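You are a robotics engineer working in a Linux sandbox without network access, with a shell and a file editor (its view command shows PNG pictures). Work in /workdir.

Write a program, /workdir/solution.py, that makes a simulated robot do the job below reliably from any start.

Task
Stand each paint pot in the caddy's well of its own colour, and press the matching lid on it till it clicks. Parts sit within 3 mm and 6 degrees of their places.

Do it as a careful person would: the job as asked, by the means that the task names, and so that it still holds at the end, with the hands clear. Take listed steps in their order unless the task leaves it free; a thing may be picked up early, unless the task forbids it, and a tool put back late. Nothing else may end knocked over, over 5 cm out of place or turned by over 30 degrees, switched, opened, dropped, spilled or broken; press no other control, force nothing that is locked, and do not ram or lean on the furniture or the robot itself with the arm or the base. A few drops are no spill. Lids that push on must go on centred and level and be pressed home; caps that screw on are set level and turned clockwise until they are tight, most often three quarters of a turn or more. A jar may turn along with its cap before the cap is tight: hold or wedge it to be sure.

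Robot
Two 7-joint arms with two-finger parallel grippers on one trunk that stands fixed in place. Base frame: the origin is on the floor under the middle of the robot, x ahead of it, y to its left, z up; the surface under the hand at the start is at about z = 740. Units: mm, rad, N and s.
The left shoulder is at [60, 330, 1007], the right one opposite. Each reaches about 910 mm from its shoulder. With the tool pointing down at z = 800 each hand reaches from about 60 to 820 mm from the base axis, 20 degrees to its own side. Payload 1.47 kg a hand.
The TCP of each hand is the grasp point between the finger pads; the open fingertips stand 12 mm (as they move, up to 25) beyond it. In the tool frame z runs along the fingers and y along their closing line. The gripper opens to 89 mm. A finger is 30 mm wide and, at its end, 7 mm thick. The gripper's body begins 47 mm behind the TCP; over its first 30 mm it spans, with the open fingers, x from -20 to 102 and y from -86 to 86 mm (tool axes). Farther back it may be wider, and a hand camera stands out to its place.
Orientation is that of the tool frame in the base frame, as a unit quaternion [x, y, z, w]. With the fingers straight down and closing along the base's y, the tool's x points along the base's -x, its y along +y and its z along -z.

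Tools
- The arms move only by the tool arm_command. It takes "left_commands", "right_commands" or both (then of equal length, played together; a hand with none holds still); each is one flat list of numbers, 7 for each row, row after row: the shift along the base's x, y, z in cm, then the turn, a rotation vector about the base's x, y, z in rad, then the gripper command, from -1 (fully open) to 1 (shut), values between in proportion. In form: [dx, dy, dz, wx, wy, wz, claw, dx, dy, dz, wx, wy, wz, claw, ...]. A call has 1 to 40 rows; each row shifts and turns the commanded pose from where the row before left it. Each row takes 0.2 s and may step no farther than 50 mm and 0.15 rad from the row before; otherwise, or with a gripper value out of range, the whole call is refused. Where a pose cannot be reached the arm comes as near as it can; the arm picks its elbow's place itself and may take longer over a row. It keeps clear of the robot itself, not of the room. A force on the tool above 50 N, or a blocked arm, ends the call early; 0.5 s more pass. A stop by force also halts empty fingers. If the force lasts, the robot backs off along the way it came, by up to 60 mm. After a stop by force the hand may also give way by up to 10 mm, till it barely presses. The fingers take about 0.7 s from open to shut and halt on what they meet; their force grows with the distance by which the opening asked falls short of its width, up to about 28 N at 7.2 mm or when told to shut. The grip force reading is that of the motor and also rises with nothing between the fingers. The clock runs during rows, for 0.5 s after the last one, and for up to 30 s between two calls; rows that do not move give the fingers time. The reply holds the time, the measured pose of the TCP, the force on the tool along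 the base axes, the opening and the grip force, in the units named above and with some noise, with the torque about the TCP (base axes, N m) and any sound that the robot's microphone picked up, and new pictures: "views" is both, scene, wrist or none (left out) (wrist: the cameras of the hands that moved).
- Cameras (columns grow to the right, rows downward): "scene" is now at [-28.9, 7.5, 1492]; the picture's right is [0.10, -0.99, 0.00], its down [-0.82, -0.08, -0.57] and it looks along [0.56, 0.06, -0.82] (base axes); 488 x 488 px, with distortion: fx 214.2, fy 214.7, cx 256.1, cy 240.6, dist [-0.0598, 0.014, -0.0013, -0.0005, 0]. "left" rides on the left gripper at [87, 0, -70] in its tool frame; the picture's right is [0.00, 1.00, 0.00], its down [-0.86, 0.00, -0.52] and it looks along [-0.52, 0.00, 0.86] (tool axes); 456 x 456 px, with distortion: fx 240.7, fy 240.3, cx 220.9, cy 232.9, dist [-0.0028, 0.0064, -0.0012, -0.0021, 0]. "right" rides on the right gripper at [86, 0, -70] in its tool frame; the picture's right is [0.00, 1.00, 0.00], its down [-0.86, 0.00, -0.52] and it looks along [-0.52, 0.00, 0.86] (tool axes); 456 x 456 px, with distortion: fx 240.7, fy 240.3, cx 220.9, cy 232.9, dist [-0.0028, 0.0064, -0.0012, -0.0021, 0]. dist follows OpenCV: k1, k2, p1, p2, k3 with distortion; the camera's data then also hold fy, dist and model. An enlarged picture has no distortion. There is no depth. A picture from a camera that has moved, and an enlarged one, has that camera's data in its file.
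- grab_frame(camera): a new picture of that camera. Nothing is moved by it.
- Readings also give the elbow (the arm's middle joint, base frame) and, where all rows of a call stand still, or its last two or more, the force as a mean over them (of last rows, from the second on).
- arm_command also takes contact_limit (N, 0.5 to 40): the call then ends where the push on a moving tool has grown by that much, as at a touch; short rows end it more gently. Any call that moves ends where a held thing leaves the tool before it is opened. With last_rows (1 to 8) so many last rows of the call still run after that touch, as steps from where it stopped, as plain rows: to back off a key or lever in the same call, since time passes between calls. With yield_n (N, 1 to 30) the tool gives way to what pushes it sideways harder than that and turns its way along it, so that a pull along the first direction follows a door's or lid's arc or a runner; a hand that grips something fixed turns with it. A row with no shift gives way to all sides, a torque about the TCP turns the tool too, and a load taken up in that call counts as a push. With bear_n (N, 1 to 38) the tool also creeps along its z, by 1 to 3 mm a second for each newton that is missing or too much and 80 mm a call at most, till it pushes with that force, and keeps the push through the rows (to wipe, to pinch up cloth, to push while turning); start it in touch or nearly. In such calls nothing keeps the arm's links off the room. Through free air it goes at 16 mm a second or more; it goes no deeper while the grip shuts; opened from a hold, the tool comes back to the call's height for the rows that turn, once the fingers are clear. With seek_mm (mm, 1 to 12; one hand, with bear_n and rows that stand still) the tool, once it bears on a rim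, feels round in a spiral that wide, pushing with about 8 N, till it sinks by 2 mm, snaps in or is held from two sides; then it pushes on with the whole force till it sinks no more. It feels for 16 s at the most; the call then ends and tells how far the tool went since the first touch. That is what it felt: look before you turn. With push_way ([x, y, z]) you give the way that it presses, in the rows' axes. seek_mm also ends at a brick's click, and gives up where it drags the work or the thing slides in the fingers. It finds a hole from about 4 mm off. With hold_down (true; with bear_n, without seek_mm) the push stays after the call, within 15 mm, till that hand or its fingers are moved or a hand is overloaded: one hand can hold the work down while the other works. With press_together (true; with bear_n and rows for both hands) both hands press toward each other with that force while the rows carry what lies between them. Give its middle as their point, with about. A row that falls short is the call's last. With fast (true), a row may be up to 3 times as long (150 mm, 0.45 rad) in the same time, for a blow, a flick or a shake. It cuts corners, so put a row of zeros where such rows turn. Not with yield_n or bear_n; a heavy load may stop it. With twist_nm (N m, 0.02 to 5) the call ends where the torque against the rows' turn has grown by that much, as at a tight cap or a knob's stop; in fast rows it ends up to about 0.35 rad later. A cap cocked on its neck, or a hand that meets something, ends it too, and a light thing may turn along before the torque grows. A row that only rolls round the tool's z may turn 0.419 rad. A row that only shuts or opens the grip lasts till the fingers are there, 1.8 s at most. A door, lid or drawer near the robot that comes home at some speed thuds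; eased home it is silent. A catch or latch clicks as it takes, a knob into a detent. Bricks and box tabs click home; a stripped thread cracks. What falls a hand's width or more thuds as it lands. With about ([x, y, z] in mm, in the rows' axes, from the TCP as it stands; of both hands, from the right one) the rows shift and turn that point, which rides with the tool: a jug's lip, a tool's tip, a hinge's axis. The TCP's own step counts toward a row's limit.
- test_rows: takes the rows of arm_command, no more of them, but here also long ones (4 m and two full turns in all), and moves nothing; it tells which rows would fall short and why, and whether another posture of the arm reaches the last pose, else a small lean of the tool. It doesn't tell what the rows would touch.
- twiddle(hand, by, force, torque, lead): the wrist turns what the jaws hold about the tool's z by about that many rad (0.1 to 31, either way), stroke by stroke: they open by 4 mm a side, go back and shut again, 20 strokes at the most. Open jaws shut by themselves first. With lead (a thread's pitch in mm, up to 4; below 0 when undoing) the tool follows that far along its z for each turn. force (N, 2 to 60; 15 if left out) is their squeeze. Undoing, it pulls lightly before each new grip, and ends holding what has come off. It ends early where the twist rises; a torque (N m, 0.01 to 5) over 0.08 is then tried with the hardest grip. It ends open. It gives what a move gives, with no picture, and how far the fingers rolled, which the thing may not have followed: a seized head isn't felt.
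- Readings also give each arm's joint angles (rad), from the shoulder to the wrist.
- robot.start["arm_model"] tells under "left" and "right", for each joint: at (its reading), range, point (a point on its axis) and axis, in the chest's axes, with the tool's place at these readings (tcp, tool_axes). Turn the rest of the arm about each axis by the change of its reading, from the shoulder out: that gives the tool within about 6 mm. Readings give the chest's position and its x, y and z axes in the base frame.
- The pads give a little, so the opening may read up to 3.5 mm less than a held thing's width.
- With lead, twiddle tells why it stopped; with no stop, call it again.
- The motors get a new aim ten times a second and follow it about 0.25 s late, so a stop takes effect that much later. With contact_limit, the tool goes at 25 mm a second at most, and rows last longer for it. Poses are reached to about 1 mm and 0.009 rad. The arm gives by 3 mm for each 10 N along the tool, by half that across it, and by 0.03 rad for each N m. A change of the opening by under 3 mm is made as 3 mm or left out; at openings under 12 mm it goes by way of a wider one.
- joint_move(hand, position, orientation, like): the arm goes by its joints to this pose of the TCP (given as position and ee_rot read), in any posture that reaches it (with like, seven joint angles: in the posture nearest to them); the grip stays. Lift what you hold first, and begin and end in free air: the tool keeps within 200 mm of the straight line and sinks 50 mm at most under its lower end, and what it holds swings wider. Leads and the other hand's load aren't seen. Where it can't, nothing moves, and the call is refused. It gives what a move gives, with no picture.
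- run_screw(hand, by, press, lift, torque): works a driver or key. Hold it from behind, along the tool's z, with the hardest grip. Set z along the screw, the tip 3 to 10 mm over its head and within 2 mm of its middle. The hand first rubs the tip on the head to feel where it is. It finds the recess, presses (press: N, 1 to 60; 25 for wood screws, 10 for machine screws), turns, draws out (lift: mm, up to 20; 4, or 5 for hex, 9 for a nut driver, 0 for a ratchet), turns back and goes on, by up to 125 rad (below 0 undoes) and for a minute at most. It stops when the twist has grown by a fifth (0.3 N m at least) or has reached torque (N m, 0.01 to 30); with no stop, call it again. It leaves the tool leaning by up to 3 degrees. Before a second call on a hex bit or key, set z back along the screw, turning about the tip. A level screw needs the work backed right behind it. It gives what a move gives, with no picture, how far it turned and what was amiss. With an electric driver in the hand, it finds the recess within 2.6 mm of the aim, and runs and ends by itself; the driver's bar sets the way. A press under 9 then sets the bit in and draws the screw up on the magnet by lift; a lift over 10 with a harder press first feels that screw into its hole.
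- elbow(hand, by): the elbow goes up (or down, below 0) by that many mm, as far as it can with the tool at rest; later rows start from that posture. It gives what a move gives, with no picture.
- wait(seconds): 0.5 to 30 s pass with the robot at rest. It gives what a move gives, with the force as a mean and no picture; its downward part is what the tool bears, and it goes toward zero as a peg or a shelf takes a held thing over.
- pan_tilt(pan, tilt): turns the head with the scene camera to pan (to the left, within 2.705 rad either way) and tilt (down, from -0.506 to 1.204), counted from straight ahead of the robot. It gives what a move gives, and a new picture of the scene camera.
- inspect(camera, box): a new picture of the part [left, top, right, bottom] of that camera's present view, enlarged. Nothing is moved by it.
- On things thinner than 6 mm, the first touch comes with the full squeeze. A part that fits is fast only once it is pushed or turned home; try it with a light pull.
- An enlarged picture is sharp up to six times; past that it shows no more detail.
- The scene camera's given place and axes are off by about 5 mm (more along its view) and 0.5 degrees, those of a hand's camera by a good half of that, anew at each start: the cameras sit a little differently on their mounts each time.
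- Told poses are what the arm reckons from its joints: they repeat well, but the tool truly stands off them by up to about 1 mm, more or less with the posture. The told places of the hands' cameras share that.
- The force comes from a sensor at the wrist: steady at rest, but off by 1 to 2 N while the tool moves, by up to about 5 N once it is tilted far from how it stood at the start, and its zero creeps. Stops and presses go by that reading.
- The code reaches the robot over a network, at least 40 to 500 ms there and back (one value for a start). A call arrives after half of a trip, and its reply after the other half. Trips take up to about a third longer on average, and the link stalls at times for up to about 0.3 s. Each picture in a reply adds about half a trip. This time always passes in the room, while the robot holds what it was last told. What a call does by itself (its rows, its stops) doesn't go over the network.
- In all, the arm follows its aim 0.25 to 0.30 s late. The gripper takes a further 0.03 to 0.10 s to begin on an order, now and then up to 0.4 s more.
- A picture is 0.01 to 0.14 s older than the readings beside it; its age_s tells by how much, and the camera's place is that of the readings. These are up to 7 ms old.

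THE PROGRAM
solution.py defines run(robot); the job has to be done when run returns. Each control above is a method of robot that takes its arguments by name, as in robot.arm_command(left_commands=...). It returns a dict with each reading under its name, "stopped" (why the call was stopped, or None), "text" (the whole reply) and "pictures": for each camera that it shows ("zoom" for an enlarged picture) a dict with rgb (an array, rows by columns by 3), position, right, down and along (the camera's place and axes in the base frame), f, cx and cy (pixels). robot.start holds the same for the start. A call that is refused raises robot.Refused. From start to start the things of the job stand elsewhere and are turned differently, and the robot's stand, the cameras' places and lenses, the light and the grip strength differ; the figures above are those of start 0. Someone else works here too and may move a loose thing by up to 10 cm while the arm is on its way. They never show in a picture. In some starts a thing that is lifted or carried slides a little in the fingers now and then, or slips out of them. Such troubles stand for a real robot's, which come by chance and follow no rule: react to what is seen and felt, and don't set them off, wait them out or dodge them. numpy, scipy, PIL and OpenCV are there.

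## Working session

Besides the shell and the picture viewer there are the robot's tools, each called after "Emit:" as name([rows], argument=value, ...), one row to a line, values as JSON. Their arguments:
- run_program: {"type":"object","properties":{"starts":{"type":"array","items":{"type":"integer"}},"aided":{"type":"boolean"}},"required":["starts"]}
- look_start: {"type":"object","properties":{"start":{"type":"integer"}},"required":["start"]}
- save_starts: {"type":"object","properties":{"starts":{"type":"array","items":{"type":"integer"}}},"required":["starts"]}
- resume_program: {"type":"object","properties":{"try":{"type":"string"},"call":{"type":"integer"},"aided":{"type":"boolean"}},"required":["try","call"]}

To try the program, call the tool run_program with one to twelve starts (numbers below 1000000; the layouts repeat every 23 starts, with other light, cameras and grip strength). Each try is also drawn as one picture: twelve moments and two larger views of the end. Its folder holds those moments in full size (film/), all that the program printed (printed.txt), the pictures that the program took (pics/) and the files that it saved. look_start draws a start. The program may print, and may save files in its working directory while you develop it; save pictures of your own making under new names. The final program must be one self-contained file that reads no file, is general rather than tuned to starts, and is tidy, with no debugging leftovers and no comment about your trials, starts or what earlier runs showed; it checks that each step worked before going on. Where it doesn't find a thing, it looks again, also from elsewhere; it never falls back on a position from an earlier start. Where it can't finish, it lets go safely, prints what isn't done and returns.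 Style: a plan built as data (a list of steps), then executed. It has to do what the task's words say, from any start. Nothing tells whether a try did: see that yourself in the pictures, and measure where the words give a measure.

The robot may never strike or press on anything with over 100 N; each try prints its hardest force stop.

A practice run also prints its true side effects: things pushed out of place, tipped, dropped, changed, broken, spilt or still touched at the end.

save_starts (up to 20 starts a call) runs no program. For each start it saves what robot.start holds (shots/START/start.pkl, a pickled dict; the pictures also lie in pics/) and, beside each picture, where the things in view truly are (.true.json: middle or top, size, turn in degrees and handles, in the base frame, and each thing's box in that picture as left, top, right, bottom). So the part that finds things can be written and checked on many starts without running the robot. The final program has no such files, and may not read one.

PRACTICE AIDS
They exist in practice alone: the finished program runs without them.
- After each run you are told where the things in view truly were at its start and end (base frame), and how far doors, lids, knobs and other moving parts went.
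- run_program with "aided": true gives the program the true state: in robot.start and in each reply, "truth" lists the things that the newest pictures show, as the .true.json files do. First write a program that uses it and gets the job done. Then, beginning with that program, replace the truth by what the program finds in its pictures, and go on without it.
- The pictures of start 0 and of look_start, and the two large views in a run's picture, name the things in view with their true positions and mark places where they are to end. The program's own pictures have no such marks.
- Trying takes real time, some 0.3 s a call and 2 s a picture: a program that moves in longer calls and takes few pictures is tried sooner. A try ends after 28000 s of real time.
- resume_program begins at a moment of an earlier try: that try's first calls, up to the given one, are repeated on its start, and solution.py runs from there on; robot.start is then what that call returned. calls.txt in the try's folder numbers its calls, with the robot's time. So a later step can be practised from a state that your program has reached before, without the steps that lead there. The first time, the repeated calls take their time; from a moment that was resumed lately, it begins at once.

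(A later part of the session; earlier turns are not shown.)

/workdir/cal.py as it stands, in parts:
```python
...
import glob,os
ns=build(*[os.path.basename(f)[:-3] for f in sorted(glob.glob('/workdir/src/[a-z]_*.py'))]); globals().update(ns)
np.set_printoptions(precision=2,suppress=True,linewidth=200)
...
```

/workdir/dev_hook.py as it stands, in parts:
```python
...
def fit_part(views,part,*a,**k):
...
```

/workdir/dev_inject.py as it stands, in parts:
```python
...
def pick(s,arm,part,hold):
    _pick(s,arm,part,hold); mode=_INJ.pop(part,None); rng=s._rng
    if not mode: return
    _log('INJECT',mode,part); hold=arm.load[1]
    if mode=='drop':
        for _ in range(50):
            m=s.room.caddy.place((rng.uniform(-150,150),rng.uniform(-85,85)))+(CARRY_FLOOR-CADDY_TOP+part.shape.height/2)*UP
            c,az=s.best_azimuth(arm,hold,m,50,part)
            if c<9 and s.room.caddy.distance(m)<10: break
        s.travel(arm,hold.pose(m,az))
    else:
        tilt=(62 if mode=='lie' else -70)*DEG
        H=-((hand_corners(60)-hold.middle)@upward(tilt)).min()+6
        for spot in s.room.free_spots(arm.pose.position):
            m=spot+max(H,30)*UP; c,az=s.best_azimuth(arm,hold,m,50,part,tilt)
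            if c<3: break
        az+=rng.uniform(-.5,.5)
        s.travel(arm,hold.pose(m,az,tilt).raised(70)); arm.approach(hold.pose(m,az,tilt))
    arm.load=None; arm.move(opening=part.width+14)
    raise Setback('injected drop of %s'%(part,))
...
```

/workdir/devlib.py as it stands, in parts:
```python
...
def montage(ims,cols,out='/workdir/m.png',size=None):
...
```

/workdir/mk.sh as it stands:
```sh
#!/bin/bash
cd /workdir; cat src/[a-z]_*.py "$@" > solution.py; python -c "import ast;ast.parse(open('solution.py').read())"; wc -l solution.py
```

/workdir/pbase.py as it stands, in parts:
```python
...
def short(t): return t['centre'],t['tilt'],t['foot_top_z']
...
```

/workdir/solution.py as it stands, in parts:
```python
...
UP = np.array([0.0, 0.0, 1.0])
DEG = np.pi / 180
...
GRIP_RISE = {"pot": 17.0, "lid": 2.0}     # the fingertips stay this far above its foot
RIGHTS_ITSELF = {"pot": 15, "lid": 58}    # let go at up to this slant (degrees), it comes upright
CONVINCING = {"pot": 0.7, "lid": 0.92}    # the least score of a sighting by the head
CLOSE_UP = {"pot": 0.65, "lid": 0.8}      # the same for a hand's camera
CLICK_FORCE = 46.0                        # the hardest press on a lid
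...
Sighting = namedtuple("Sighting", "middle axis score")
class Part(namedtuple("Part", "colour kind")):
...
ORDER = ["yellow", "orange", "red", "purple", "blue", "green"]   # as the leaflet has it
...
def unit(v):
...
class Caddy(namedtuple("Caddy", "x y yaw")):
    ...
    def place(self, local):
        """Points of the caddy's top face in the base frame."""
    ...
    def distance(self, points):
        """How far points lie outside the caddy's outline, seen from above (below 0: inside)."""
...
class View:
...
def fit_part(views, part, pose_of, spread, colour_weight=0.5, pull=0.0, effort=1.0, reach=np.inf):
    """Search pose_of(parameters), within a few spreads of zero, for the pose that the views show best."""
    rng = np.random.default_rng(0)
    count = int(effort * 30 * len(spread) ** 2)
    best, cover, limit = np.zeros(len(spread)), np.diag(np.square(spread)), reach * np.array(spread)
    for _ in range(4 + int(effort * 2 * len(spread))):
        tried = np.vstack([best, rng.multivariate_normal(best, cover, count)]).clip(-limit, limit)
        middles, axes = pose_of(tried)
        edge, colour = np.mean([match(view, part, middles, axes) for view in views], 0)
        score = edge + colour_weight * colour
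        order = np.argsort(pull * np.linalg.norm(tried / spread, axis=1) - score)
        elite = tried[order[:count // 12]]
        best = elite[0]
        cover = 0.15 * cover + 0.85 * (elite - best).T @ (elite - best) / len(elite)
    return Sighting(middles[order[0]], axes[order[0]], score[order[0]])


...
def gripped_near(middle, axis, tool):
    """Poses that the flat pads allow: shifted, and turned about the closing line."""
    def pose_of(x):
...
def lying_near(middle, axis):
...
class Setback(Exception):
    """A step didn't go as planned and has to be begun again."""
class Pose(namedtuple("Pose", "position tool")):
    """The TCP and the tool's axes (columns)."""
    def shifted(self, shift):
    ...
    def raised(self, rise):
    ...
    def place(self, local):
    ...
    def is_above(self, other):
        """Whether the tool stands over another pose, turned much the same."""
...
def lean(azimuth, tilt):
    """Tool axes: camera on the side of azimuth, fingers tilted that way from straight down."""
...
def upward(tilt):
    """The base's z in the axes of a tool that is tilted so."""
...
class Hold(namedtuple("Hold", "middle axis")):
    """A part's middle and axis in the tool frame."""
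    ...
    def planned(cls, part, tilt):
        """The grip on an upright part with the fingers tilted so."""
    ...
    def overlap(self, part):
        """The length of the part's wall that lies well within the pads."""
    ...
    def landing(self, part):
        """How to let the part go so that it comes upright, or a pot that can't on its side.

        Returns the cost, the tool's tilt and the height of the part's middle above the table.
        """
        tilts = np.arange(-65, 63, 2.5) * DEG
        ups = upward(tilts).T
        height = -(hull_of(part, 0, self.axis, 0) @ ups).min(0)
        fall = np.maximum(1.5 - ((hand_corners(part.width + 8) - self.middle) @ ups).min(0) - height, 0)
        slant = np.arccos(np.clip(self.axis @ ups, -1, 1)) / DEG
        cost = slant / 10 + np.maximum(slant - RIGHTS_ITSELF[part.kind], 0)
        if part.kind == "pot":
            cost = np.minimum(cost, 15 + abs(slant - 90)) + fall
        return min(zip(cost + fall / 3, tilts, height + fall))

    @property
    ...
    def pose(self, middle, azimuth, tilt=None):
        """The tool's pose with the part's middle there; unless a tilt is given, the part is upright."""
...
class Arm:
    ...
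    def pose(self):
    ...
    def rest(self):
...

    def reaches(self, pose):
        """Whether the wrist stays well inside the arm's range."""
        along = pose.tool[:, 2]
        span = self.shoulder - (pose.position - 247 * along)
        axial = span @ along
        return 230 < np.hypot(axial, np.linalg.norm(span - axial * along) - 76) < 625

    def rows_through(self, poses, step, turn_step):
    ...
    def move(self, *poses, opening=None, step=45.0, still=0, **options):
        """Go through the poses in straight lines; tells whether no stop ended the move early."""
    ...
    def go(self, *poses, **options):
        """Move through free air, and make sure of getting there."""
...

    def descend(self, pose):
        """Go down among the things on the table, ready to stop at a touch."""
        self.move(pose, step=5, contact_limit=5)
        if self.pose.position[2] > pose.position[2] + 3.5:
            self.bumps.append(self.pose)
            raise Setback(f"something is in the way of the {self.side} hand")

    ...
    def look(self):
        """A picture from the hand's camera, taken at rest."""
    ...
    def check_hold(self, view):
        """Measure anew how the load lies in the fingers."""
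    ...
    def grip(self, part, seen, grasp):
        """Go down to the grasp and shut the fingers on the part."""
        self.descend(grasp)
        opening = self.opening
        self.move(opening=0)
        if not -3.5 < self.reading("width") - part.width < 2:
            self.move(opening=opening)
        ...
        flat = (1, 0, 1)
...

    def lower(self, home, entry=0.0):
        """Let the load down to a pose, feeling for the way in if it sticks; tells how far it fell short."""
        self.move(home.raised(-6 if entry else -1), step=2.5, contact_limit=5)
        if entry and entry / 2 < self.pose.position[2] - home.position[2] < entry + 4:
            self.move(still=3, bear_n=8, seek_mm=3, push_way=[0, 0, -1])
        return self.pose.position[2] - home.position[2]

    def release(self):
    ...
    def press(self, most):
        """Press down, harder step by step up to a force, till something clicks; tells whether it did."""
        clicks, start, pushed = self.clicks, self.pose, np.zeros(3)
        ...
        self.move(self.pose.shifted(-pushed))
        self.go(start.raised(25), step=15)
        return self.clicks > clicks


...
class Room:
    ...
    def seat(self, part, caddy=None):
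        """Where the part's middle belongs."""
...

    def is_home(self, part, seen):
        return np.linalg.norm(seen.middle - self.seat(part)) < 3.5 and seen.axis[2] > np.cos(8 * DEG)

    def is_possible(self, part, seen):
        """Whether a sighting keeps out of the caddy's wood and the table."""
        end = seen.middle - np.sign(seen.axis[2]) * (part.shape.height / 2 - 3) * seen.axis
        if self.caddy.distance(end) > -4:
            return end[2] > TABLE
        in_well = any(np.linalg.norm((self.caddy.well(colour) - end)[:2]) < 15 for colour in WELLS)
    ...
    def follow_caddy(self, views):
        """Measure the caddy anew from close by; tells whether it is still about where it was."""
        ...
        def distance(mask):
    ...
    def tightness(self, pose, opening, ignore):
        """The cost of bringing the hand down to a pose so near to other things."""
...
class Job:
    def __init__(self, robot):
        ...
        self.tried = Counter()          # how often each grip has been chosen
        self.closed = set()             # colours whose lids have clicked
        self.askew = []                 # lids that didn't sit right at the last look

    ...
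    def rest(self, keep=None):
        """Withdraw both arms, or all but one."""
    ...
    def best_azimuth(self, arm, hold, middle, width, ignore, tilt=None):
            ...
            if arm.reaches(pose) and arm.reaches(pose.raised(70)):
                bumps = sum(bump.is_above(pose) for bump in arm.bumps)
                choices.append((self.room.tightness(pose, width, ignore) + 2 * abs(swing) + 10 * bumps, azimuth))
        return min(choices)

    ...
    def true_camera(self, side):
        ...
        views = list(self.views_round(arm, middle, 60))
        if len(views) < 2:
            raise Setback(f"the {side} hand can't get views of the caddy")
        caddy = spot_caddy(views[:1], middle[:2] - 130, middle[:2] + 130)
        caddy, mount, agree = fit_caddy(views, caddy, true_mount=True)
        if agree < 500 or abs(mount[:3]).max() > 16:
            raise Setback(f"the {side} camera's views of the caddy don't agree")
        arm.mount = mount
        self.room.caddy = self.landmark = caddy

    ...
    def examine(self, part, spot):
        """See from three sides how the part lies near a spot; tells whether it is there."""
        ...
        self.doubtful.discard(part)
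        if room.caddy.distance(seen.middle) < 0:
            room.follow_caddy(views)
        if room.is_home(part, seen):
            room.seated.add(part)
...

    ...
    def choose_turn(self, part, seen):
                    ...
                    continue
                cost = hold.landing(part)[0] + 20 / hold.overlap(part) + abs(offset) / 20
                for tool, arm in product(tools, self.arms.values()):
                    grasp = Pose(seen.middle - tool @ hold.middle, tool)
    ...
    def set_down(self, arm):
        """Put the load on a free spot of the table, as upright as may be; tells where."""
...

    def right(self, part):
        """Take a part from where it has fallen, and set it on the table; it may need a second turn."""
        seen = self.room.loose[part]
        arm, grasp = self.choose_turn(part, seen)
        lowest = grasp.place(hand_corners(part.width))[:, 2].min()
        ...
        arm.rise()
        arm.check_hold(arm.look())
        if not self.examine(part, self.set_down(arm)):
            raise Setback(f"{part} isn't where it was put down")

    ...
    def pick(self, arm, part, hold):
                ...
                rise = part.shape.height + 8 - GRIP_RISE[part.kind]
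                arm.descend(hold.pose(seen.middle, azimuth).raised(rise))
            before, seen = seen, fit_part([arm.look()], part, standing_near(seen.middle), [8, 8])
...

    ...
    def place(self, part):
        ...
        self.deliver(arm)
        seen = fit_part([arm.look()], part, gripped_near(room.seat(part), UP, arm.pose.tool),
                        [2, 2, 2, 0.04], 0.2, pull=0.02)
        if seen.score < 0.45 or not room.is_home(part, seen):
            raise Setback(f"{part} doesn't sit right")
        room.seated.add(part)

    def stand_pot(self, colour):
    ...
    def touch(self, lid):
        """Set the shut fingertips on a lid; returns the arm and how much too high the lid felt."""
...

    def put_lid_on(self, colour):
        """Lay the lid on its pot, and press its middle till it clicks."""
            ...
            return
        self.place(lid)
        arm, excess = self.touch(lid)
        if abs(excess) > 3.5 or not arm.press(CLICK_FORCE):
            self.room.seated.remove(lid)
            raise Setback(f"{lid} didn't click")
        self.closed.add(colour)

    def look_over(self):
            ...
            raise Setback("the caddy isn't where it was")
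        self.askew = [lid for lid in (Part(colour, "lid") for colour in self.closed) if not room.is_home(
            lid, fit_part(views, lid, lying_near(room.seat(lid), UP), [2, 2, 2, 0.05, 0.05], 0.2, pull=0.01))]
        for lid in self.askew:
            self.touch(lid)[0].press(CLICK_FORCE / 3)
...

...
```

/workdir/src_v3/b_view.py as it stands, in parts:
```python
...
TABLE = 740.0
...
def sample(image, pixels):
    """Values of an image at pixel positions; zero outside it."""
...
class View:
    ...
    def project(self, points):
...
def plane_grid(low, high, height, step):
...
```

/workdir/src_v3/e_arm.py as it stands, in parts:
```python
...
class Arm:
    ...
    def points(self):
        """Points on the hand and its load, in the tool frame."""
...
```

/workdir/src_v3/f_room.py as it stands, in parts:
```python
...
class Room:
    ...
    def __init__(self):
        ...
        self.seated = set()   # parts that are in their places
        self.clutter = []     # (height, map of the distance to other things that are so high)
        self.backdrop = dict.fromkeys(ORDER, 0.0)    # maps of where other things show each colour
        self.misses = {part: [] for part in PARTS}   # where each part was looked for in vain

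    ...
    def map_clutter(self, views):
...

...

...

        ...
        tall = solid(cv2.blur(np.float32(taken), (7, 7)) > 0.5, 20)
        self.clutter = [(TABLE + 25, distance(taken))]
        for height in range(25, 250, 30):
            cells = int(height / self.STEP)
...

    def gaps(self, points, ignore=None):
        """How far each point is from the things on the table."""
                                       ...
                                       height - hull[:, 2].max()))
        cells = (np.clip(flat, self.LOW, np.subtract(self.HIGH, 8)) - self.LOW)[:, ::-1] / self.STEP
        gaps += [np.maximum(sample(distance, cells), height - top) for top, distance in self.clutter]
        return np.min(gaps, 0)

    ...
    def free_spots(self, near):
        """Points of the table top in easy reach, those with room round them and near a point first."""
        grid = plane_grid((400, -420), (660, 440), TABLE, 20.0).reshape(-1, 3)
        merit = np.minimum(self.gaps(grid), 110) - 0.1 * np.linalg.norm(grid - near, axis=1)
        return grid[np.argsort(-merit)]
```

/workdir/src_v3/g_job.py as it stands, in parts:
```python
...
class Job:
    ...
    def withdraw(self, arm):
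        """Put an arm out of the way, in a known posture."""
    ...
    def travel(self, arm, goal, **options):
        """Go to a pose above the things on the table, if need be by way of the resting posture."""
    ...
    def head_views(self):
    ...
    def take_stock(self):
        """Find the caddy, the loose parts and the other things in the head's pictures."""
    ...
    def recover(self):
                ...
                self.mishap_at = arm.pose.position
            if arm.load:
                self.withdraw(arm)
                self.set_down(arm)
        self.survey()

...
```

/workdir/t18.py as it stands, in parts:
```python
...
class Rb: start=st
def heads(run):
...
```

```bash
cd /workdir; cat > ed.py <<'E'
import glob
def sub(a,b):
    hits=[p for p in sorted(glob.glob('/workdir/src/[a-z]_*.py')) for _ in range(open(p).read().count(a))]
    if len(hits)!=1: print('FAILED',len(hits),a[:90]); return
    s=open(hits[0]).read(); open(hits[0],'w').write(s.replace(a,b))
E
python - <<'E'
from ed import sub
sub('''RIGHTS_ITSELF = {"pot": 15, "lid": 58}    # let go at up to this slant (degrees), it comes upright
''','''RIGHTS_ITSELF = {"pot": 15, "lid": 50}    # let go at up to this slant (degrees), it comes upright
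LIES_STILL = {"pot": 90, "lid": 180}      # another slant at which it can be put down
''')
sub('''        """How to let the part go so that it comes upright, or a pot that can't on its side.
''','''        """How to put the part down so that it comes upright, or else lies still.
''')
sub('''        cost = slant / 10 + np.maximum(slant - RIGHTS_ITSELF[part.kind], 0)
        if part.kind == "pot":
            cost = np.minimum(cost, 15 + abs(slant - 90)) + fall
        return min(zip(cost + fall / 3, tilts, height + fall))
''','''        cost = np.minimum(slant / 10 + np.maximum(slant - RIGHTS_ITSELF[part.kind], 0),
                          15 + abs(slant - LIES_STILL[part.kind]))
        return min(zip(cost + 1.3 * fall, tilts, height + fall))

    def is_passable(self, part, slack):
        """Whether the part is a lid with its top turned away from the hand, for the other hand to take."""
        return part.kind == "lid" and self.axis @ upward(-160 * DEG) > np.cos(slack)
''')
sub('''    def reaches(self, pose):
        """Whether the wrist stays well inside the arm's range."""
        along = pose.tool[:, 2]
        span = self.shoulder - (pose.position - 247 * along)
        axial = span @ along
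        return 230 < np.hypot(axial, np.linalg.norm(span - axial * along) - 76) < 625
''','''    def stretch(self, pose):
        """How far the wrist is from the shoulder."""
        along = pose.tool[:, 2]
        span = self.shoulder - (pose.position - 247 * along)
        axial = span @ along
        return np.hypot(axial, np.linalg.norm(span - axial * along) - 76)

    def reaches(self, pose):
        return 230 < self.stretch(pose) < 628
''')
sub('''    def descend(self, pose):
        """Go down among the things on the table, ready to stop at a touch."""
        self.move(pose, step=5, contact_limit=5)
        if self.pose.position[2] > pose.position[2] + 3.5:
''','''    def approach(self, pose):
        """Go in among other things, ready to stop at a touch."""
        way = unit(pose.position - self.pose.position)
        self.move(pose, step=5, contact_limit=5)
        if (pose.position - self.pose.position) @ way > 3.5:
''')
sub('''        """Go down to the grasp and shut the fingers on the part."""
        self.descend(grasp)
''','''        """Go to the grasp and shut the fingers on the part."""
        self.approach(grasp)
''')
sub('arm.descend(','arm.approach(')
sub('''        self.move(home.raised(-6 if entry else -1), step=2.5, contact_limit=5)
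        if entry and entry / 2 < self.pose.position[2] - home.position[2] < entry + 4:
            self.move(still=3, bear_n=8, seek_mm=3, push_way=[0, 0, -1])
        return self.pose.position[2] - home.position[2]
''','''        def short():
            return self.pose.position[2] - home.position[2]

        self.move(home.raised(-6 if entry else -1), step=2.5, contact_limit=5)
        if entry and 3 < short() < entry + 4:
            self.move(self.pose.raised(-4 - short()), step=1.5, contact_limit=8)
        if entry and entry - 3 < short() < entry + 4:
            self.move(still=3, bear_n=8, seek_mm=3, push_way=[0, 0, -1])
        return short()
''')
sub('''        """Press down, harder step by step up to a force, till something clicks; tells whether it did."""''',
'''        """Press down, harder step by step up to a force, till something clicks."""''')
sub('''        self.go(start.raised(25), step=15)
        return self.clicks > clicks
''','''        self.go(start.raised(25), step=15)
''')
sub('''    def is_home(self, part, seen):
        return np.linalg.norm(seen.middle - self.seat(part)) < 3.5 and seen.axis[2] > np.cos(8 * DEG)
''','''    def is_home(self, part, seen):
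        return np.linalg.norm(seen.middle - self.seat(part)) < 3.5 and seen.axis[2] > np.cos(8 * DEG)

    def shows_seated(self, views, part):
        """Whether the part's lines are seen in its place; its colour tells little in front of the ring."""
        return self.is_home(part, fit_part(views, part, lying_near(self.seat(part), UP), [2, 2, 2, 0.07, 0.07],
                                           colour_weight=0, pull=0.03 / len(views), reach=3))
''')
sub('''                bumps = sum(bump.is_above(pose) for bump in arm.bumps)
                choices.append((self.room.tightness(pose, width, ignore) + 2 * abs(swing) + 10 * bumps, azimuth))
''','''                awkward = 2 * abs(swing) + max(arm.stretch(pose) - 610, 0) / 6
                awkward += 10 * sum(bump.is_above(pose) for bump in arm.bumps)
                choices.append((self.room.tightness(pose, width, ignore) + awkward, azimuth))
''')
sub('''        if len(views) < 2:
            return False
        other = thickest_paint''','''        if len(views) < 2:
            return False
        if room.caddy.distance(spot) < 0 and room.follow_caddy(views):
            if np.linalg.norm((spot - room.seat(part))[:2]) < 40 and room.shows_seated(views, part):
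                room.seated.add(part)
                return True
        other = thickest_paint''')
sub('''        if room.caddy.distance(seen.middle) < 0:
            room.follow_caddy(views)
        if room.is_home''','''        if room.is_home''')
sub('''                cost = hold.landing(part)[0] + 20 / hold.overlap(part) + abs(offset) / 20
''','''                cost = 10 if hold.is_passable(part, 22 * DEG) else hold.landing(part)[0]
                cost += 20 / hold.overlap(part) + abs(offset) / 20
''')
sub('''    def right(self, part):
        """Take a part from where it has fallen, and set it on the table; it may need a second turn."""
        seen = self.room.loose[part]
''','''    def pass_over(self, giver):
        """Turn an upside-down lid over by passing it to the other hand, which is returned."""
        part, hold = giver.load
        taker = next(arm for arm in self.arms.values() if arm is not giver)
        side = np.sign(giver.shoulder[1])
        middle = (giver.shoulder + taker.shoulder) / 2 + (440, 0, -57)
        tool = Rotation.from_euler("X", -side * 90 * DEG).as_matrix() @ lean(0, hold.tilt + np.pi)
        self.rest()
        giver.go(Pose(middle - tool @ hold.middle, tool), step=25)
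        hold = giver.check_hold(giver.look())
        seen = Sighting(giver.pose.place(hold.middle), giver.pose.tool @ hold.axis, 1.0)
        grasp = Hold.planned(part, 0).pose(seen.middle, side * 90 * DEG, 90 * DEG)
        ready = grasp.shifted(-50 * grasp.tool[:, 2])
        taker.go(ready, opening=part.width + 16)
        try:
            taker.grip(part, seen, grasp)
            giver.load = None
            giver.move(opening=part.width + 12)
        finally:
            taker.go(ready, step=15)
        self.rest()
        return taker

    def right(self, part):
        """Take a part from where it has fallen, and set it on the table; it may need a second turn."""
        self.doubtful.add(part)
        seen = self.room.loose[part]
''')
sub('''        arm.check_hold(arm.look())
        if not self.examine(part, self.set_down(arm)):''','''        if arm.check_hold(arm.look()).is_passable(part, 40 * DEG):
            arm = self.pass_over(arm)
            arm.check_hold(arm.look())
        if not self.examine(part, self.set_down(arm)):''')
sub('''        seen = fit_part([arm.look()], part, gripped_near(room.seat(part), UP, arm.pose.tool),
                        [2, 2, 2, 0.04], 0.2, pull=0.02)
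        if seen.score < 0.45 or not room.is_home(part, seen):
            raise Setback(f"{part} doesn't sit right")
        room.seated.add(part)
''','''        if room.shows_seated([arm.look()], part):
            room.seated.add(part)
        elif not self.examine(part, room.seat(part)) or part not in room.seated:
            raise Setback(f"{part} doesn't sit right")
''')
sub('''        self.place(lid)
        arm, excess = self.touch(lid)
        if abs(excess) > 3.5 or not arm.press(CLICK_FORCE):
            self.room.seated.remove(lid)
''','''        clicks = self.clicks_before.setdefault(lid, self.clicks())
        self.place(lid)
        arm, excess = self.touch(lid)
        if abs(excess) < 3.5:
            arm.press(CLICK_FORCE)
        if self.clicks() == clicks:
            self.room.seated.remove(lid)
''')
sub('''    def put_lid_on(self, colour):''','''    def clicks(self):
        return sum(arm.clicks for arm in self.arms.values())

    def put_lid_on(self, colour):''')
sub('''        self.closed = set()             # colours whose lids have clicked
''','''        self.clicks_before = {}         # how many clicks had been heard when each lid was begun
        self.closed = set()             # colours whose lids have clicked
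''')
sub('''        self.askew = [lid for lid in (Part(colour, "lid") for colour in self.closed) if not room.is_home(
            lid, fit_part(views, lid, lying_near(room.seat(lid), UP), [2, 2, 2, 0.05, 0.05], 0.2, pull=0.01))]
''','''        lids = [Part(colour, "lid") for colour in ORDER if colour in self.closed]
        self.askew = [lid for lid in lids if not room.shows_seated(views, lid)]
''')
sub('''    """Search pose_of(parameters), within a few spreads of zero, for the pose that the views show best."""''','''    """Search pose_of(parameters), up to reach spreads from zero, for the pose that the views show best."""''')
E
./mk.sh; python lint.py | grep -v unused; ./mk.sh dev_hook.py x_pass.py; grep -c pass_over solution.py
```

```text
1378 solution.py
once: ['__str__', 'run']
long: [(412, 116)]
attrs? ['append']
1451 solution.py
3
```

Emit:
run_program(starts=[31,6], aided=true)

```text
start 31: the program ran to its end; ended at 235 s after 129 calls; force stops 0; side effects: pc lid yellow on the floor; picture: runs/021_start31/film.png
truly, at the start (base frame, mm): paint caddy middle [658.0, 180.0, 753.0], turned -90.0 degrees; red paint pot middle [414.0, 411.0, 759.0], turned -106.0 degrees; orange paint pot middle [491.0, 92.0, 759.0], turned 82.0 degrees; yellow paint pot middle [778.0, 145.0, 759.0], turned 106.0 degrees; green paint pot middle [522.0, 152.0, 759.0], turned -94.0 degrees; blue paint pot middle [625.0, 508.0, 759.0], turned 148.0 degrees; purple paint pot middle [415.0, 102.0, 759.0], turned 107.0 degrees; red pot lid middle [555.0, -193.0, 746.0], turned 28.0 degrees; orange pot lid middle [662.0, -99.0, 746.0], turned -150.0 degrees; yellow pot lid middle [585.0, -65.0, 746.0], turned 115.0 degrees; green pot lid middle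 [470.0, 10.0, 746.0], turned -153.0 degrees; blue pot lid middle [734.0, -161.0, 746.0], turned 7.0 degrees; purple pot lid middle [622.0, -198.0, 746.0], turned 94.0 degrees
truly, at the end (base frame, mm): paint caddy middle [658.0, 180.0, 753.0], turned -90.0 degrees; red paint pot middle [414.0, 411.0, 759.0], turned -106.0 degrees; orange paint pot middle [491.0, 92.0, 759.0], turned 82.0 degrees; yellow paint pot middle [778.0, 145.0, 759.0], turned 106.0 degrees; green paint pot middle [522.0, 152.0, 759.0], turned -94.0 degrees; blue paint pot middle [625.0, 508.0, 759.0], turned 148.0 degrees; purple paint pot middle [415.0, 102.0, 759.0], turned 107.0 degrees; red pot lid middle [555.0, -193.0, 746.0], turned 28.0 degrees; orange pot lid middle [662.0, -99.0, 746.0], turned -150.0 degrees; yellow pot lid middle [507.0, -213.0, 6.0], turned -153.0 degrees; green pot lid middle [470.0, 10.0, 746.0], turned -153.0 degrees; blue pot lid middle [734.0, -161.0, 746.0], turned 7.0 degrees; purple pot lid middle [622.0, -198.0, 746.0], turned 94.0 degrees; painted ladybird middle [537.0, 620.0, 750.0], turned -90.0 degrees; red rose head middle [630.0, 621.0, 752.0], turned -90.0 degrees; yellow daisy head middle [628.0, 705.0, 751.0], turned -90.0 degrees
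Setback: the yellow lid isn't where it was put down.
Not done: the yellow pot isn't in its place; the orange pot isn't in its place; the red pot isn't in its place; the purple pot isn't in its place; the blue pot isn't in its place; the green pot isn't in its place; the yellow lid isn't in its place; the orange lid isn't in its place; the red lid isn't in its place; the purple lid isn't in its place; the blue lid isn't in its place; the green lid isn't in its place; the yellow lid isn't pressed on; the orange lid isn't pressed on; the red lid isn't pressed on; the purple lid isn't pressed on; the blue lid isn't pressed on; the green lid isn't pressed on.

start 6: the program ran to its end; ended at 391 s after 204 calls; force stops 0; side effects: none; picture: runs/021_start6/film.png
truly, at the start (base frame, mm): paint caddy middle [738.0, -77.0, 753.0], turned -90.0 degrees; red paint pot middle [739.0, 239.0, 759.0], turned 35.0 degrees; orange paint pot middle [486.0, -1.0, 759.0], turned 140.0 degrees; yellow paint pot middle [488.0, -74.0, 759.0], turned 38.0 degrees; green paint pot middle [417.0, -2.0, 759.0], turned 61.0 degrees; blue paint pot middle [460.0, 172.0, 759.0], turned -102.0 degrees; purple paint pot middle [592.0, 6.0, 759.0], turned -56.0 degrees; red pot lid middle [539.0, -273.0, 746.0], turned 167.0 degrees; orange pot lid middle [619.0, -437.0, 746.0], turned -161.0 degrees; yellow pot lid middle [659.0, -293.0, 746.0], turned 46.0 degrees; green pot lid middle [744.0, -330.0, 746.0], turned -37.0 degrees; blue pot lid middle [597.0, -185.0, 746.0], turned 134.0 degrees; purple pot lid middle [601.0, -73.0, 746.0], turned -10.0 degrees; painted ladybird middle [587.0, 370.0, 750.0], turned -90.0 degrees; red rose head middle [680.0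, 371.0, 752.0], turned -90.0 degrees
truly, at the end (base frame, mm): paint caddy middle [738.0, -77.0, 753.0], turned -90.0 degrees; red paint pot middle [739.0, 239.0, 759.0], turned 35.0 degrees; orange paint pot middle [486.0, -1.0, 759.0], turned 140.0 degrees; yellow paint pot middle [488.0, -74.0, 759.0], turned 38.0 degrees; green paint pot middle [417.0, -2.0, 759.0], turned 61.0 degrees; blue paint pot middle [460.0, 172.0, 759.0], turned -102.0 degrees; purple paint pot middle [592.0, 6.0, 759.0], turned -56.0 degrees; red pot lid middle [539.0, -273.0, 746.0], turned 167.0 degrees; orange pot lid middle [619.0, -437.0, 746.0], turned -161.0 degrees; yellow pot lid middle [401.0, -420.0, 746.0], turned -150.0 degrees; green pot lid middle [400.0, -281.0, 746.0], turned 144.0 degrees; blue pot lid middle [597.0, -185.0, 746.0], turned 134.0 degrees; purple pot lid middle [601.0, -73.0, 746.0], turned -10.0 degrees; pink daisy head middle [588.0, 455.0, 751.0], turned -90.0 degrees; leaf pair middle [583.0, 550.0, 746.0], turned 9.0 degrees; painted ladybird middle [587.0, 370.0, 750.0], turned -90.0 degrees
Not done: the yellow pot isn't in its place; the orange pot isn't in its place; the red pot isn't in its place; the purple pot isn't in its place; the blue pot isn't in its place; the green pot isn't in its place; the yellow lid isn't in its place; the orange lid isn't in its place; the red lid isn't in its place; the purple lid isn't in its place; the blue lid isn't in its place; the green lid isn't in its place; the yellow lid isn't pressed on; the orange lid isn't pressed on; the red lid isn't pressed on; the purple lid isn't pressed on; the blue lid isn't pressed on; the green lid isn't pressed on.
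```

```bash
cd /workdir; awk '$1>=44 && $1<=82' runs/021_start31/dev.txt | sed -e 's/  */ /g' | cut -c1-175; echo; grep -E "EXP|STRAY|SETB|TURN|END|FIT the .* 4" runs/021_start6/dev.txt | sed -e 's/  */ /g' | cut -c1-140;  awk '$1>82' runs/021_start31/dev.txt | grep -E "EXP|STRAY|SETB|TURN|END|FIT the .* 4| w 4[12]| w [0-9]\." | sed -e 's/  */ /g' | cut -c1-150
```

```text
44 r a 4 ['contact_limit'] [582.0, -65.2, 769.8] F [0.2, 0.0, -0.3] w 58.8 t 80.4 
45 r a 1 [581.9, -65.2, 769.8] F [0.3, 0.1, -0.3] w 42.3 t 82.3 
46 r a 5 [582.0, -65.6, 834.4] F [0.3, 0.1, -0.3] w 42.3 t 84.0 
46 EXP right 35
48 r a 12 [329.9, -478.1, 949.3] F [0.2, 0.0, -0.4] w 42.3 t 88.1 
49 r a 20 [496.6, -24.0, 949.7] F [0.0, 0.0, -0.5] w 42.3 t 92.9 
50 r a 2 [495.7, -24.1, 949.3] F [-0.2, 0.1, -0.3] w 42.3 t 94.8 
51 FIT the yellow lid 4 [498.8 3. 949.1] lean 90.1 score 0.79 err [-0.2 2. -0.9] 90
52 l a 15 [498.5, 72.3, 948.5] F [-1.0, -0.8, -2.0] w 58.8 t 99.6 
53 l a 10 ['contact_limit'] [498.8, 23.5, 949.4] F [-1.2, -0.8, -1.7] w 58.8 t 102.3 
54 l a 1 [499.0, 23.4, 949.4] F [-0.8, -0.6, -1.9] w 42.3 t 104.0 
55 r a 1 [495.7, -24.1, 949.4] F [0.0, 0.3, -0.4] w 54.3 t 105.1 
56 l a 4 [497.9, 73.0, 949.3] F [-1.4, -1.0, -1.9] w 42.3 t 106.6 
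58 l a 16 [329.8, 478.7, 949.1] F [0.3, -0.1, 0.3] w 42.3 t 110.8 
60 r a 18 [330.8, -478.4, 949.6] F [0.3, 0.5, -0.2] w 54.3 t 116.0 
61 l a 2 [329.9, 477.9, 949.1] F [0.1, -0.1, 0.1] w 42.3 t 117.1 
62 FIT the yellow lid 4 [330.8 478.1 926.7] lean 0.6 score 0.81 err [0.8 0.1 0.7] 180
62 == set_down
64 l a 10 [398.8, 279.4, 832.8] F [0.2, -0.2, 0.1] w 42.3 t 120.9 
65 l a 27 ['contact_limit'] [399.8, 279.4, 768.7] F [-0.9, -0.3, 3.9] w 42.3 t 127.0 
65 SHORT 0.0
66 l a 1 [398.8, 279.4, 767.9] F [0.1, -0.2, 0.1] w 50.4 t 128.1 
67 l a 4 [398.8, 279.8, 827.9] F [-0.1, -0.4, 0.0] w 50.4 t 129.6 
67 == examine the yellow lid [400. 280. 746.3]
69 l a 4 [479.9, 285.3, 861.5] F [-1.4, -0.8, -0.5] w 88.5 t 131.4 
70 l a 2 [479.9, 285.3, 861.5] F [-1.6, -0.8, -0.6] w 88.5 t 132.5 
73 l a 10 [403.7, 268.3, 865.9] F [0.3, -0.2, 0.1] w 88.5 t 135.9 
74 l a 2 [403.8, 268.4, 866.1] F [0.1, -0.3, 0.2] w 88.5 t 137.0 
77 l a 18 [405.4, 291.0, 865.1] F [0.0, -0.3, -0.1] w 88.5 t 142.0 
78 l a 2 [405.5, 291.0, 865.2] F [0.2, -0.2, -0.1] w 88.5 t 143.1 
79 STRAY the yellow lid [403. 280. 758.] [400.5 280. 745.6] slant 177.7 score 1.23 err [ 0.5 1. -0.4] 180
79 == choose_turn the yellow lid
79 TURN left [-10.2 0.8] [ 0. -0. 19.8]
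81 l a 10 [400.4, 279.9, 828.3] F [0.1, -0.1, 0.1] w 56.4 t 154.6 
82 l a 13 ['contact_limit'] [399.9, 279.8, 766.2] F [0.1, -0.4, 0.2] w 56.4 t 157.9 

46 EXP right 35
51 FIT the yellow lid 4 [497.3 -0.1 949.5] lean 90.0 score 0.77 err [-1.7 1.9 -1.5] 90
62 FIT the yellow lid 4 [330.2 477.2 927.2] lean 4.2 score 0.71 err [-0.8 -0.8 0.2] 175
79 STRAY the yellow lid [403. 420. 758.] [400.7 420.5 745.7] slant 178.3 score 1.20 err [-0.3 -0.5 -0.3] 180
79 TURN left [20.6 1.3] [-0. -0. 19.8]
87 FIT the yellow lid 4 [400.1 420.1 810.1] lean 177.8 score 0.76 err [-0.9 -0.9 -0.9] 180
92 FIT the yellow lid 4 [501.3 -1.9 950. ] lean 90.3 score 0.83 err [-1.7 -1.9 -0. ] 90
103 FIT the yellow lid 4 [ 328.9 -478.8 928. ] lean 1.2 score 0.76 err [-1.1 0.2 0. ] 2
120 STRAY the yellow lid [ 403. -420. 758.] [ 400.2 -419.5 746.6] slant 3.1 score 1.10 err [-0.8 0.5 0.6] 0
128 EXP right 40
133 FIT the green lid 4 [500.3 0.8 950.7] lean 90.4 score 0.70 err [-1.7 0.8 -1.3] 90
144 FIT the green lid 4 [329.1 477.2 928.9] lean 2.0 score 0.72 err [-0.9 0.2 -1.1] 180
161 STRAY the green lid [403. 420. 758.] [400.3 420.6 745.8] slant 178.4 score 1.04 err [-0.7 -0.4 -0.2] 180
161 TURN left [23.8 -1.6] [ 0. 0. 19.8]
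169 FIT the green lid 4 [399.9 419.7 809.8] lean 178.0 score 0.74 err [-1.1 -0.3 -1.2] 180
174 FIT the green lid 4 [499.3 -0.5 949.2] lean 90.0 score 0.76 err [-1.7 -2.5 -0.8] 90
185 FIT the green lid 4 [ 330.6 -478. 925.8] lean 1.5 score 0.70 err [-0.4 -0. -0.2] 3
202 STRAY the green lid [ 403. -280. 758.] [ 399.5 -281.4 745.9] slant 4.8 score 1.01 err [-0.5 -0.4 -0.1] 0
204 END real 1126 cpu 74 mem 257
83 l a 1 [399.9, 279.8, 766.4] F [0.0, -0.3, 0.2] w 42.3 t 159.6 
84 l a 1 [399.9, 279.8, 767.1] F [0.2, -0.2, 0.2] w 42.3 t 160.4 
85 l a 5 [399.6, 280.0, 831.6] F [0.1, -0.2, 0.0] w 42.3 t 162.1 
86 l a 2 [399.7, 280.0, 831.2] F [0.0, -0.4, -0.1] w 42.3 t 163.2 
87 FIT the yellow lid 4 [400.4 279.8 810.4] lean 177.9 score 0.79 err [ 0.4 -0.2 -0.6] 180
89 l a 6 [330.6, 478.5, 950.2] F [0.3, -0.1, 0.0] w 42.3 t 166.3 
90 l a 20 [498.7, 20.1, 950.1] F [-1.2, -1.1, -2.0] w 42.3 t 171.1 
91 l a 2 [498.7, 20.3, 950.4] F [-1.3, -0.9, -2.0] w 42.3 t 172.2 
92 FIT the yellow lid 4 [499.3 -1.5 950.3] lean 90.2 score 0.82 err [-0.7 -1.5 0.3] 91
95 r a 1 [499.0, -22.4, 950.3] F [2.2, -0.6, 0.2] w 42.3 t 181.9 
97 r a 4 [498.4, -70.7, 950.6] F [-0.5, 0.4, -0.2] w 42.3 t 184.5 
101 r a 16 [329.7, -478.6, 950.2] F [-0.2, 0.0, -0.2] w 42.3 t 193.3 
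102 r a 2 [330.3, -478.5, 950.4] F [0.0, 0.0, -0.1] w 42.3 t 194.3 
103 FIT the yellow lid 4 [ 331. -478. 928.5] lean 1.7 score 0.79 err [1. 0. 0.5] 2
105 r a 6 [400.6, -420.6, 831.9] F [0.4, -0.3, -0.1] w 42.3 t 197.5 
106 r a 26 ['contact_limit'] [400.1, -420.9, 766.7] F [0.1, 0.0, -0.2] w 42.3 t 203.4 
120 STRAY the yellow lid [ 430. -462. 758.] [ 420.9 -448.1 770.3] slant 75.5 score 0.12 err [ -86.1 -235.1 764.3] 0
120 SETBACK the yellow lid isn't where it was put down
129 END real 663 cpu 51 mem 261
```

View /workdir/runs/021_start31/film.png

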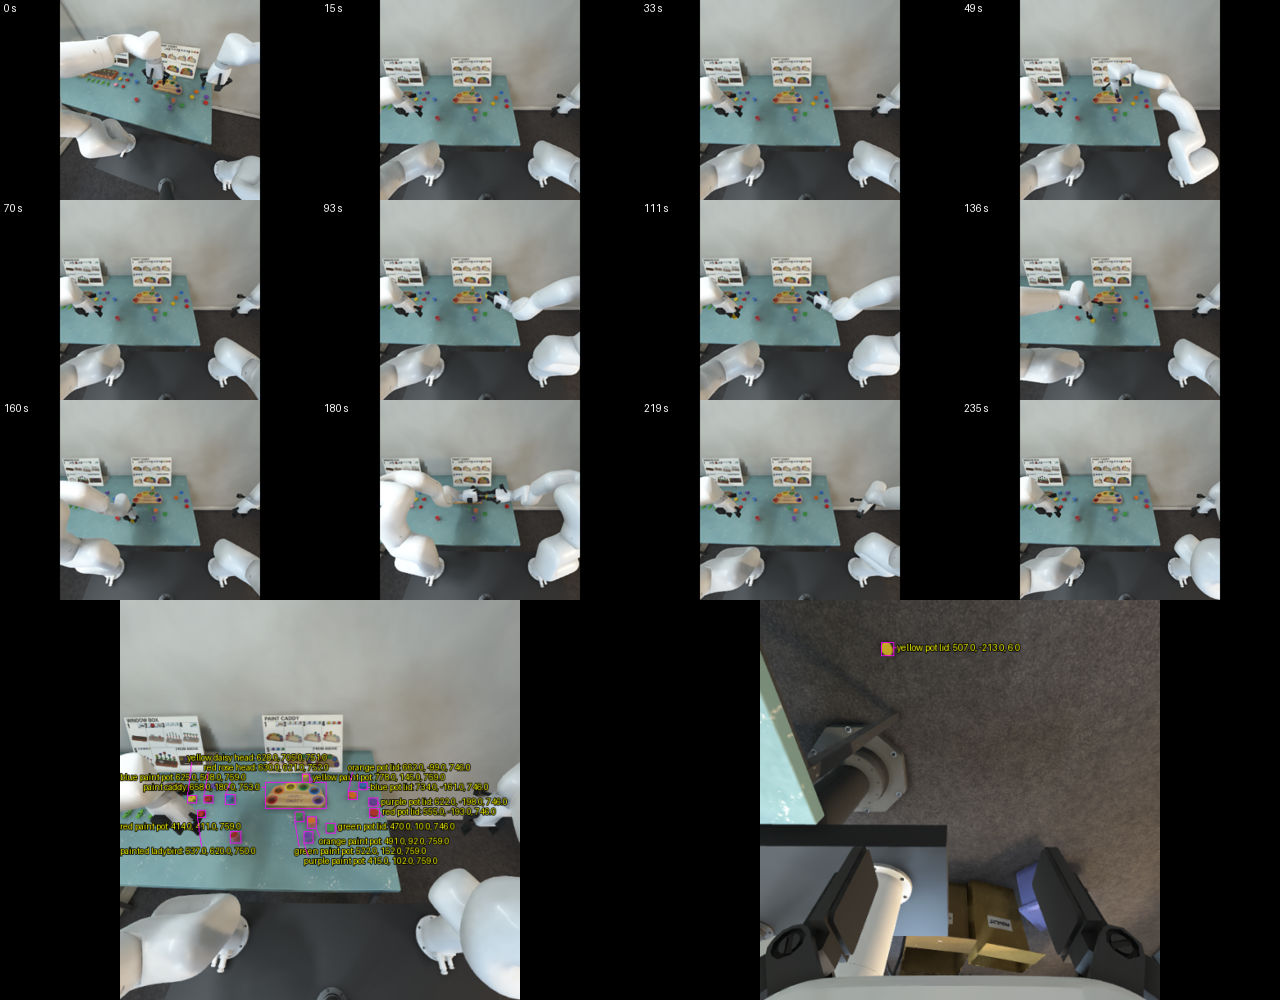

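```bash
cd /workdir; python - <<'E'
from ed import sub
sub('''        self.clutter = []     # (height, map of the distance to other things that are so high)
''','''        self.clutter = []     # (height, map of the distance to other things that are so high)
        self.brink = None     # map of the distance to the table's edge
''')
sub('''        self.clutter = [(TABLE + 25, distance(taken))]
''','''        self.brink = -distance(table_top)
        self.clutter = [(TABLE + 25, distance(taken))]
''')
sub('''        cells = (np.clip(flat, self.LOW, np.subtract(self.HIGH, 8)) - self.LOW)[:, ::-1] / self.STEP
        gaps += [np.maximum(sample(distance, cells), height - top) for top, distance in self.clutter]
''','''        gaps += [np.maximum(self.read(distance, points), height - top) for top, distance in self.clutter]
''')
sub('''    def gaps(self, points, ignore=None):''','''    def read(self, chart, points):
        flat = np.clip(points[:, :2], self.LOW, np.subtract(self.HIGH, 8))
        return sample(chart, (flat - self.LOW)[:, ::-1] / self.STEP)

    def gaps(self, points, ignore=None):''')
sub('''        grid = plane_grid((400, -420), (660, 440), TABLE, 20.0).reshape(-1, 3)
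''','''        grid = plane_grid((400, -420), (660, 440), TABLE, 20.0).reshape(-1, 3)
        grid = grid[self.read(self.brink, grid) > 90]
''')
sub('''        middle = (giver.shoulder + taker.shoulder) / 2 + (440, 0, -57)
''','''        middle = (giver.shoulder + taker.shoulder) / 2 + (440, 0, -100)
''')
sub('''        self.rest()
        giver.go(Pose(middle - tool @ hold.middle, tool), step=25)
''','''        self.travel(giver, Pose(middle + (0, 60 * side, 0), lean(0, 0)))
        giver.go(Pose(middle - tool @ hold.middle, tool), step=25)
''')
sub('''            taker.go(ready, step=15)
        self.rest()
        return taker
''','''            taker.go(ready, step=15)
        self.travel(taker, Pose(middle - (0, 60 * side, 0), lean(0, 0)))
        return taker
''')
sub('''            if arm.load:
                self.withdraw(arm)
                self.set_down(arm)
''','''            if arm.load:
                self.set_down(arm)
''')
E
cat t18.py | head -30
```

```text
from cal import *
import sys
st=pickle.load(open('shots/0/start.pkl','rb'))
class Rb: start=st
def heads(run):
    if run.startswith('009'): return logs(run)[0][1:]
    f=open(f'runs/{run}/log.pkl','rb'); Z=[]
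    while len(Z)<6:
        e=pickle.load(f)
        if isinstance(e,list) and isinstance(e[0],dict): return [q['pic'] for q in e[1:4]]
        if isinstance(e,list): return [q[2] for q in e if q[1]=='zoom'][:6]
        if e[1]=='zoom': Z.append(e[2])
    return Z
runs='017_start23 017_start24 017_start25 009_start3 008_start4 010_start5 008_start6 009_start7 009_start8 008_start9 014_start10 014_start11 015_start12 015_start13 015_start14 015_start15 015_start16 015_start17 017_start18 017_start19 017_start20 017_start21 017_start22'.split()
ims=[]
for run in runs:
    if len(sys.argv)>1 and not any(run.endswith('t'+a) for a in sys.argv[1:]): continue
    J=Job(Rb()); J.head_pictures=heads(run)
    if not J.head_pictures: continue
    J.take_stock(); room=J.room; out=[]
    im=np.zeros(room.clutter[0][1].shape+(3,),np.uint8)
    for k,(top,d) in enumerate(room.clutter): im[d<=0]=(60+20*k,255-25*k,100)
    for p,s in room.loose.items(): cv2.circle(im,tuple(((s.middle[:2]-room.LOW)/4).astype(int)[::-1].tolist()),5,(255,255,255),1)
    for c in WELLS: cv2.circle(im,tuple(((room.caddy.well(c)[:2]-room.LOW)/4).astype(int)[::-1].tolist()),7,(255,255,0),1)
    im=np.ascontiguousarray(im[::-1,::-1]); cv2.putText(im,run[9:],(180,240),0,.6,(255,255,255)); ims.append(im)
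    J.travel=lambda *a,**k:None
    for a in J.arms.values(): a.look=lambda:1
    nv=[len(list(J.views_round(a,room.caddy.place((0,0)),60))) for a in J.arms.values()]
    for part in PARTS:
        if part not in room.loose: out.append(f'{part} MISSING'); continue
```

```bash
cd /workdir; export OMP_NUM_THREADS=1 OPENBLAS_NUM_THREADS=1; sed -n '1,13p' t18.py > t27.py; cat >> t27.py <<'E'
ims=[]
for run in runs:
    if run.startswith(('008','009')) and run!='009_start8': continue
    J=Job(Rb()); J.head_pictures=heads(run)
    J.take_stock(); room=J.room; V=J.head_views()
    grid=plane_grid(room.LOW,room.HIGH,TABLE,room.STEP)
    im=np.max([sample(v.rgb,v.project(grid)) for v in V],0).astype(np.uint8).copy()
    im[abs(room.brink)<=4]=(255,0,0)
    for near in((400,-500,740),(400,500,740),(700,-400,740),(600,0,740)):
        for p in room.free_spots(np.array(near))[:2]: cv2.circle(im,tuple(((p[:2]-room.LOW)/4).astype(int)[::-1].tolist()),3,(255,255,0),-1)
    im=np.ascontiguousarray(im[::-1,::-1]); cv2.putText(im,run[9:],(180,240),0,.6,(255,255,255)); ims.append(im)
montage(ims,4)
E
timeout 560 python t27.py
```

```text
Traceback (most recent call last):
  File "/workdir/t27.py", line 15, in <module>
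    for run in runs:
               ^^^^
NameError: name 'runs' is not defined. Did you mean: 'run'?
```

View /workdir/m.png

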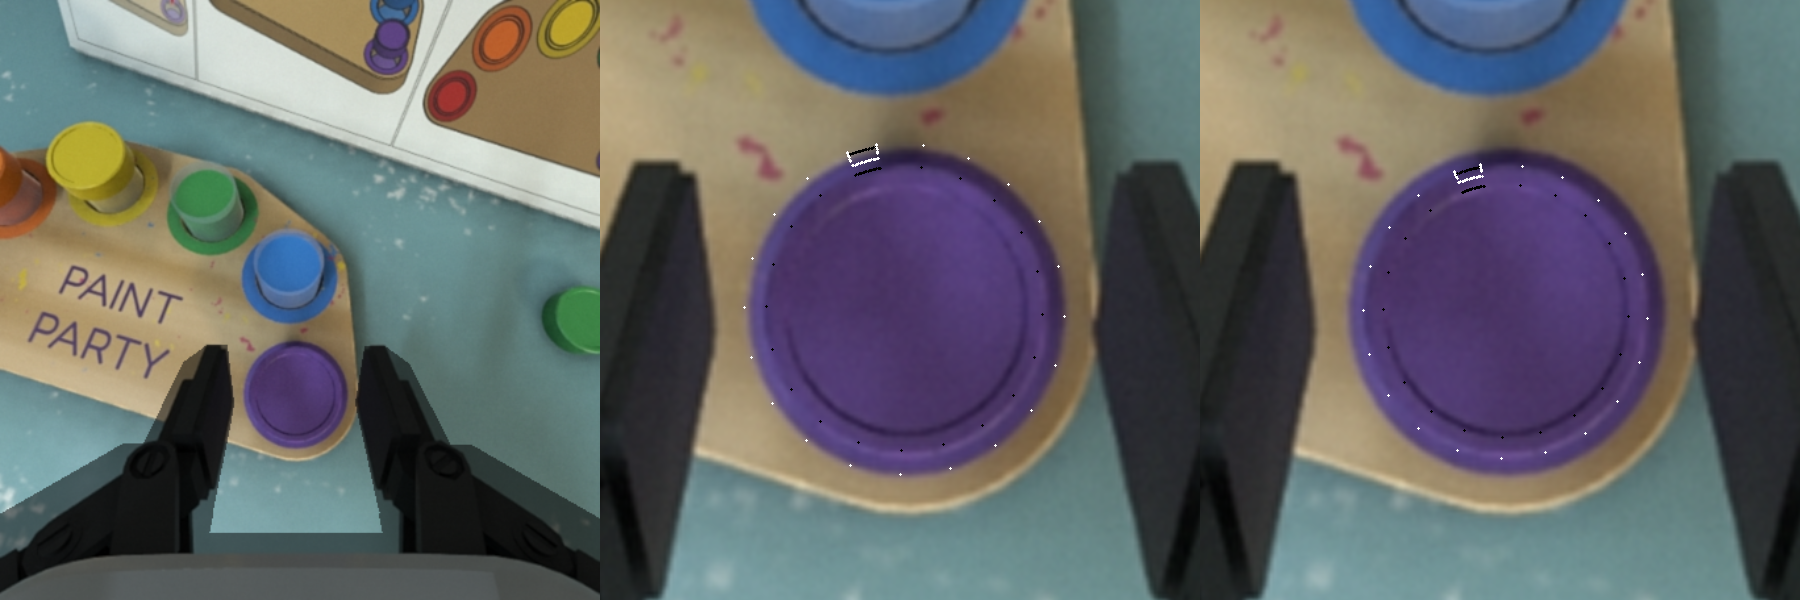

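```bash
cd /workdir; export OMP_NUM_THREADS=1 OPENBLAS_NUM_THREADS=1; sed -i "s/^ims=\[\]/runs='017_start23 017_start24 017_start25 019_start27 010_start5 019_start29 019_start31 014_start10 014_start11 015_start12 015_start13 015_start14 015_start15 015_start16 015_start17 017_start18 017_start19 017_start20 017_start21 017_start22'.split(); ims=[]/" t27.py; timeout 560 python t27.py
```

```text
(no output)
```

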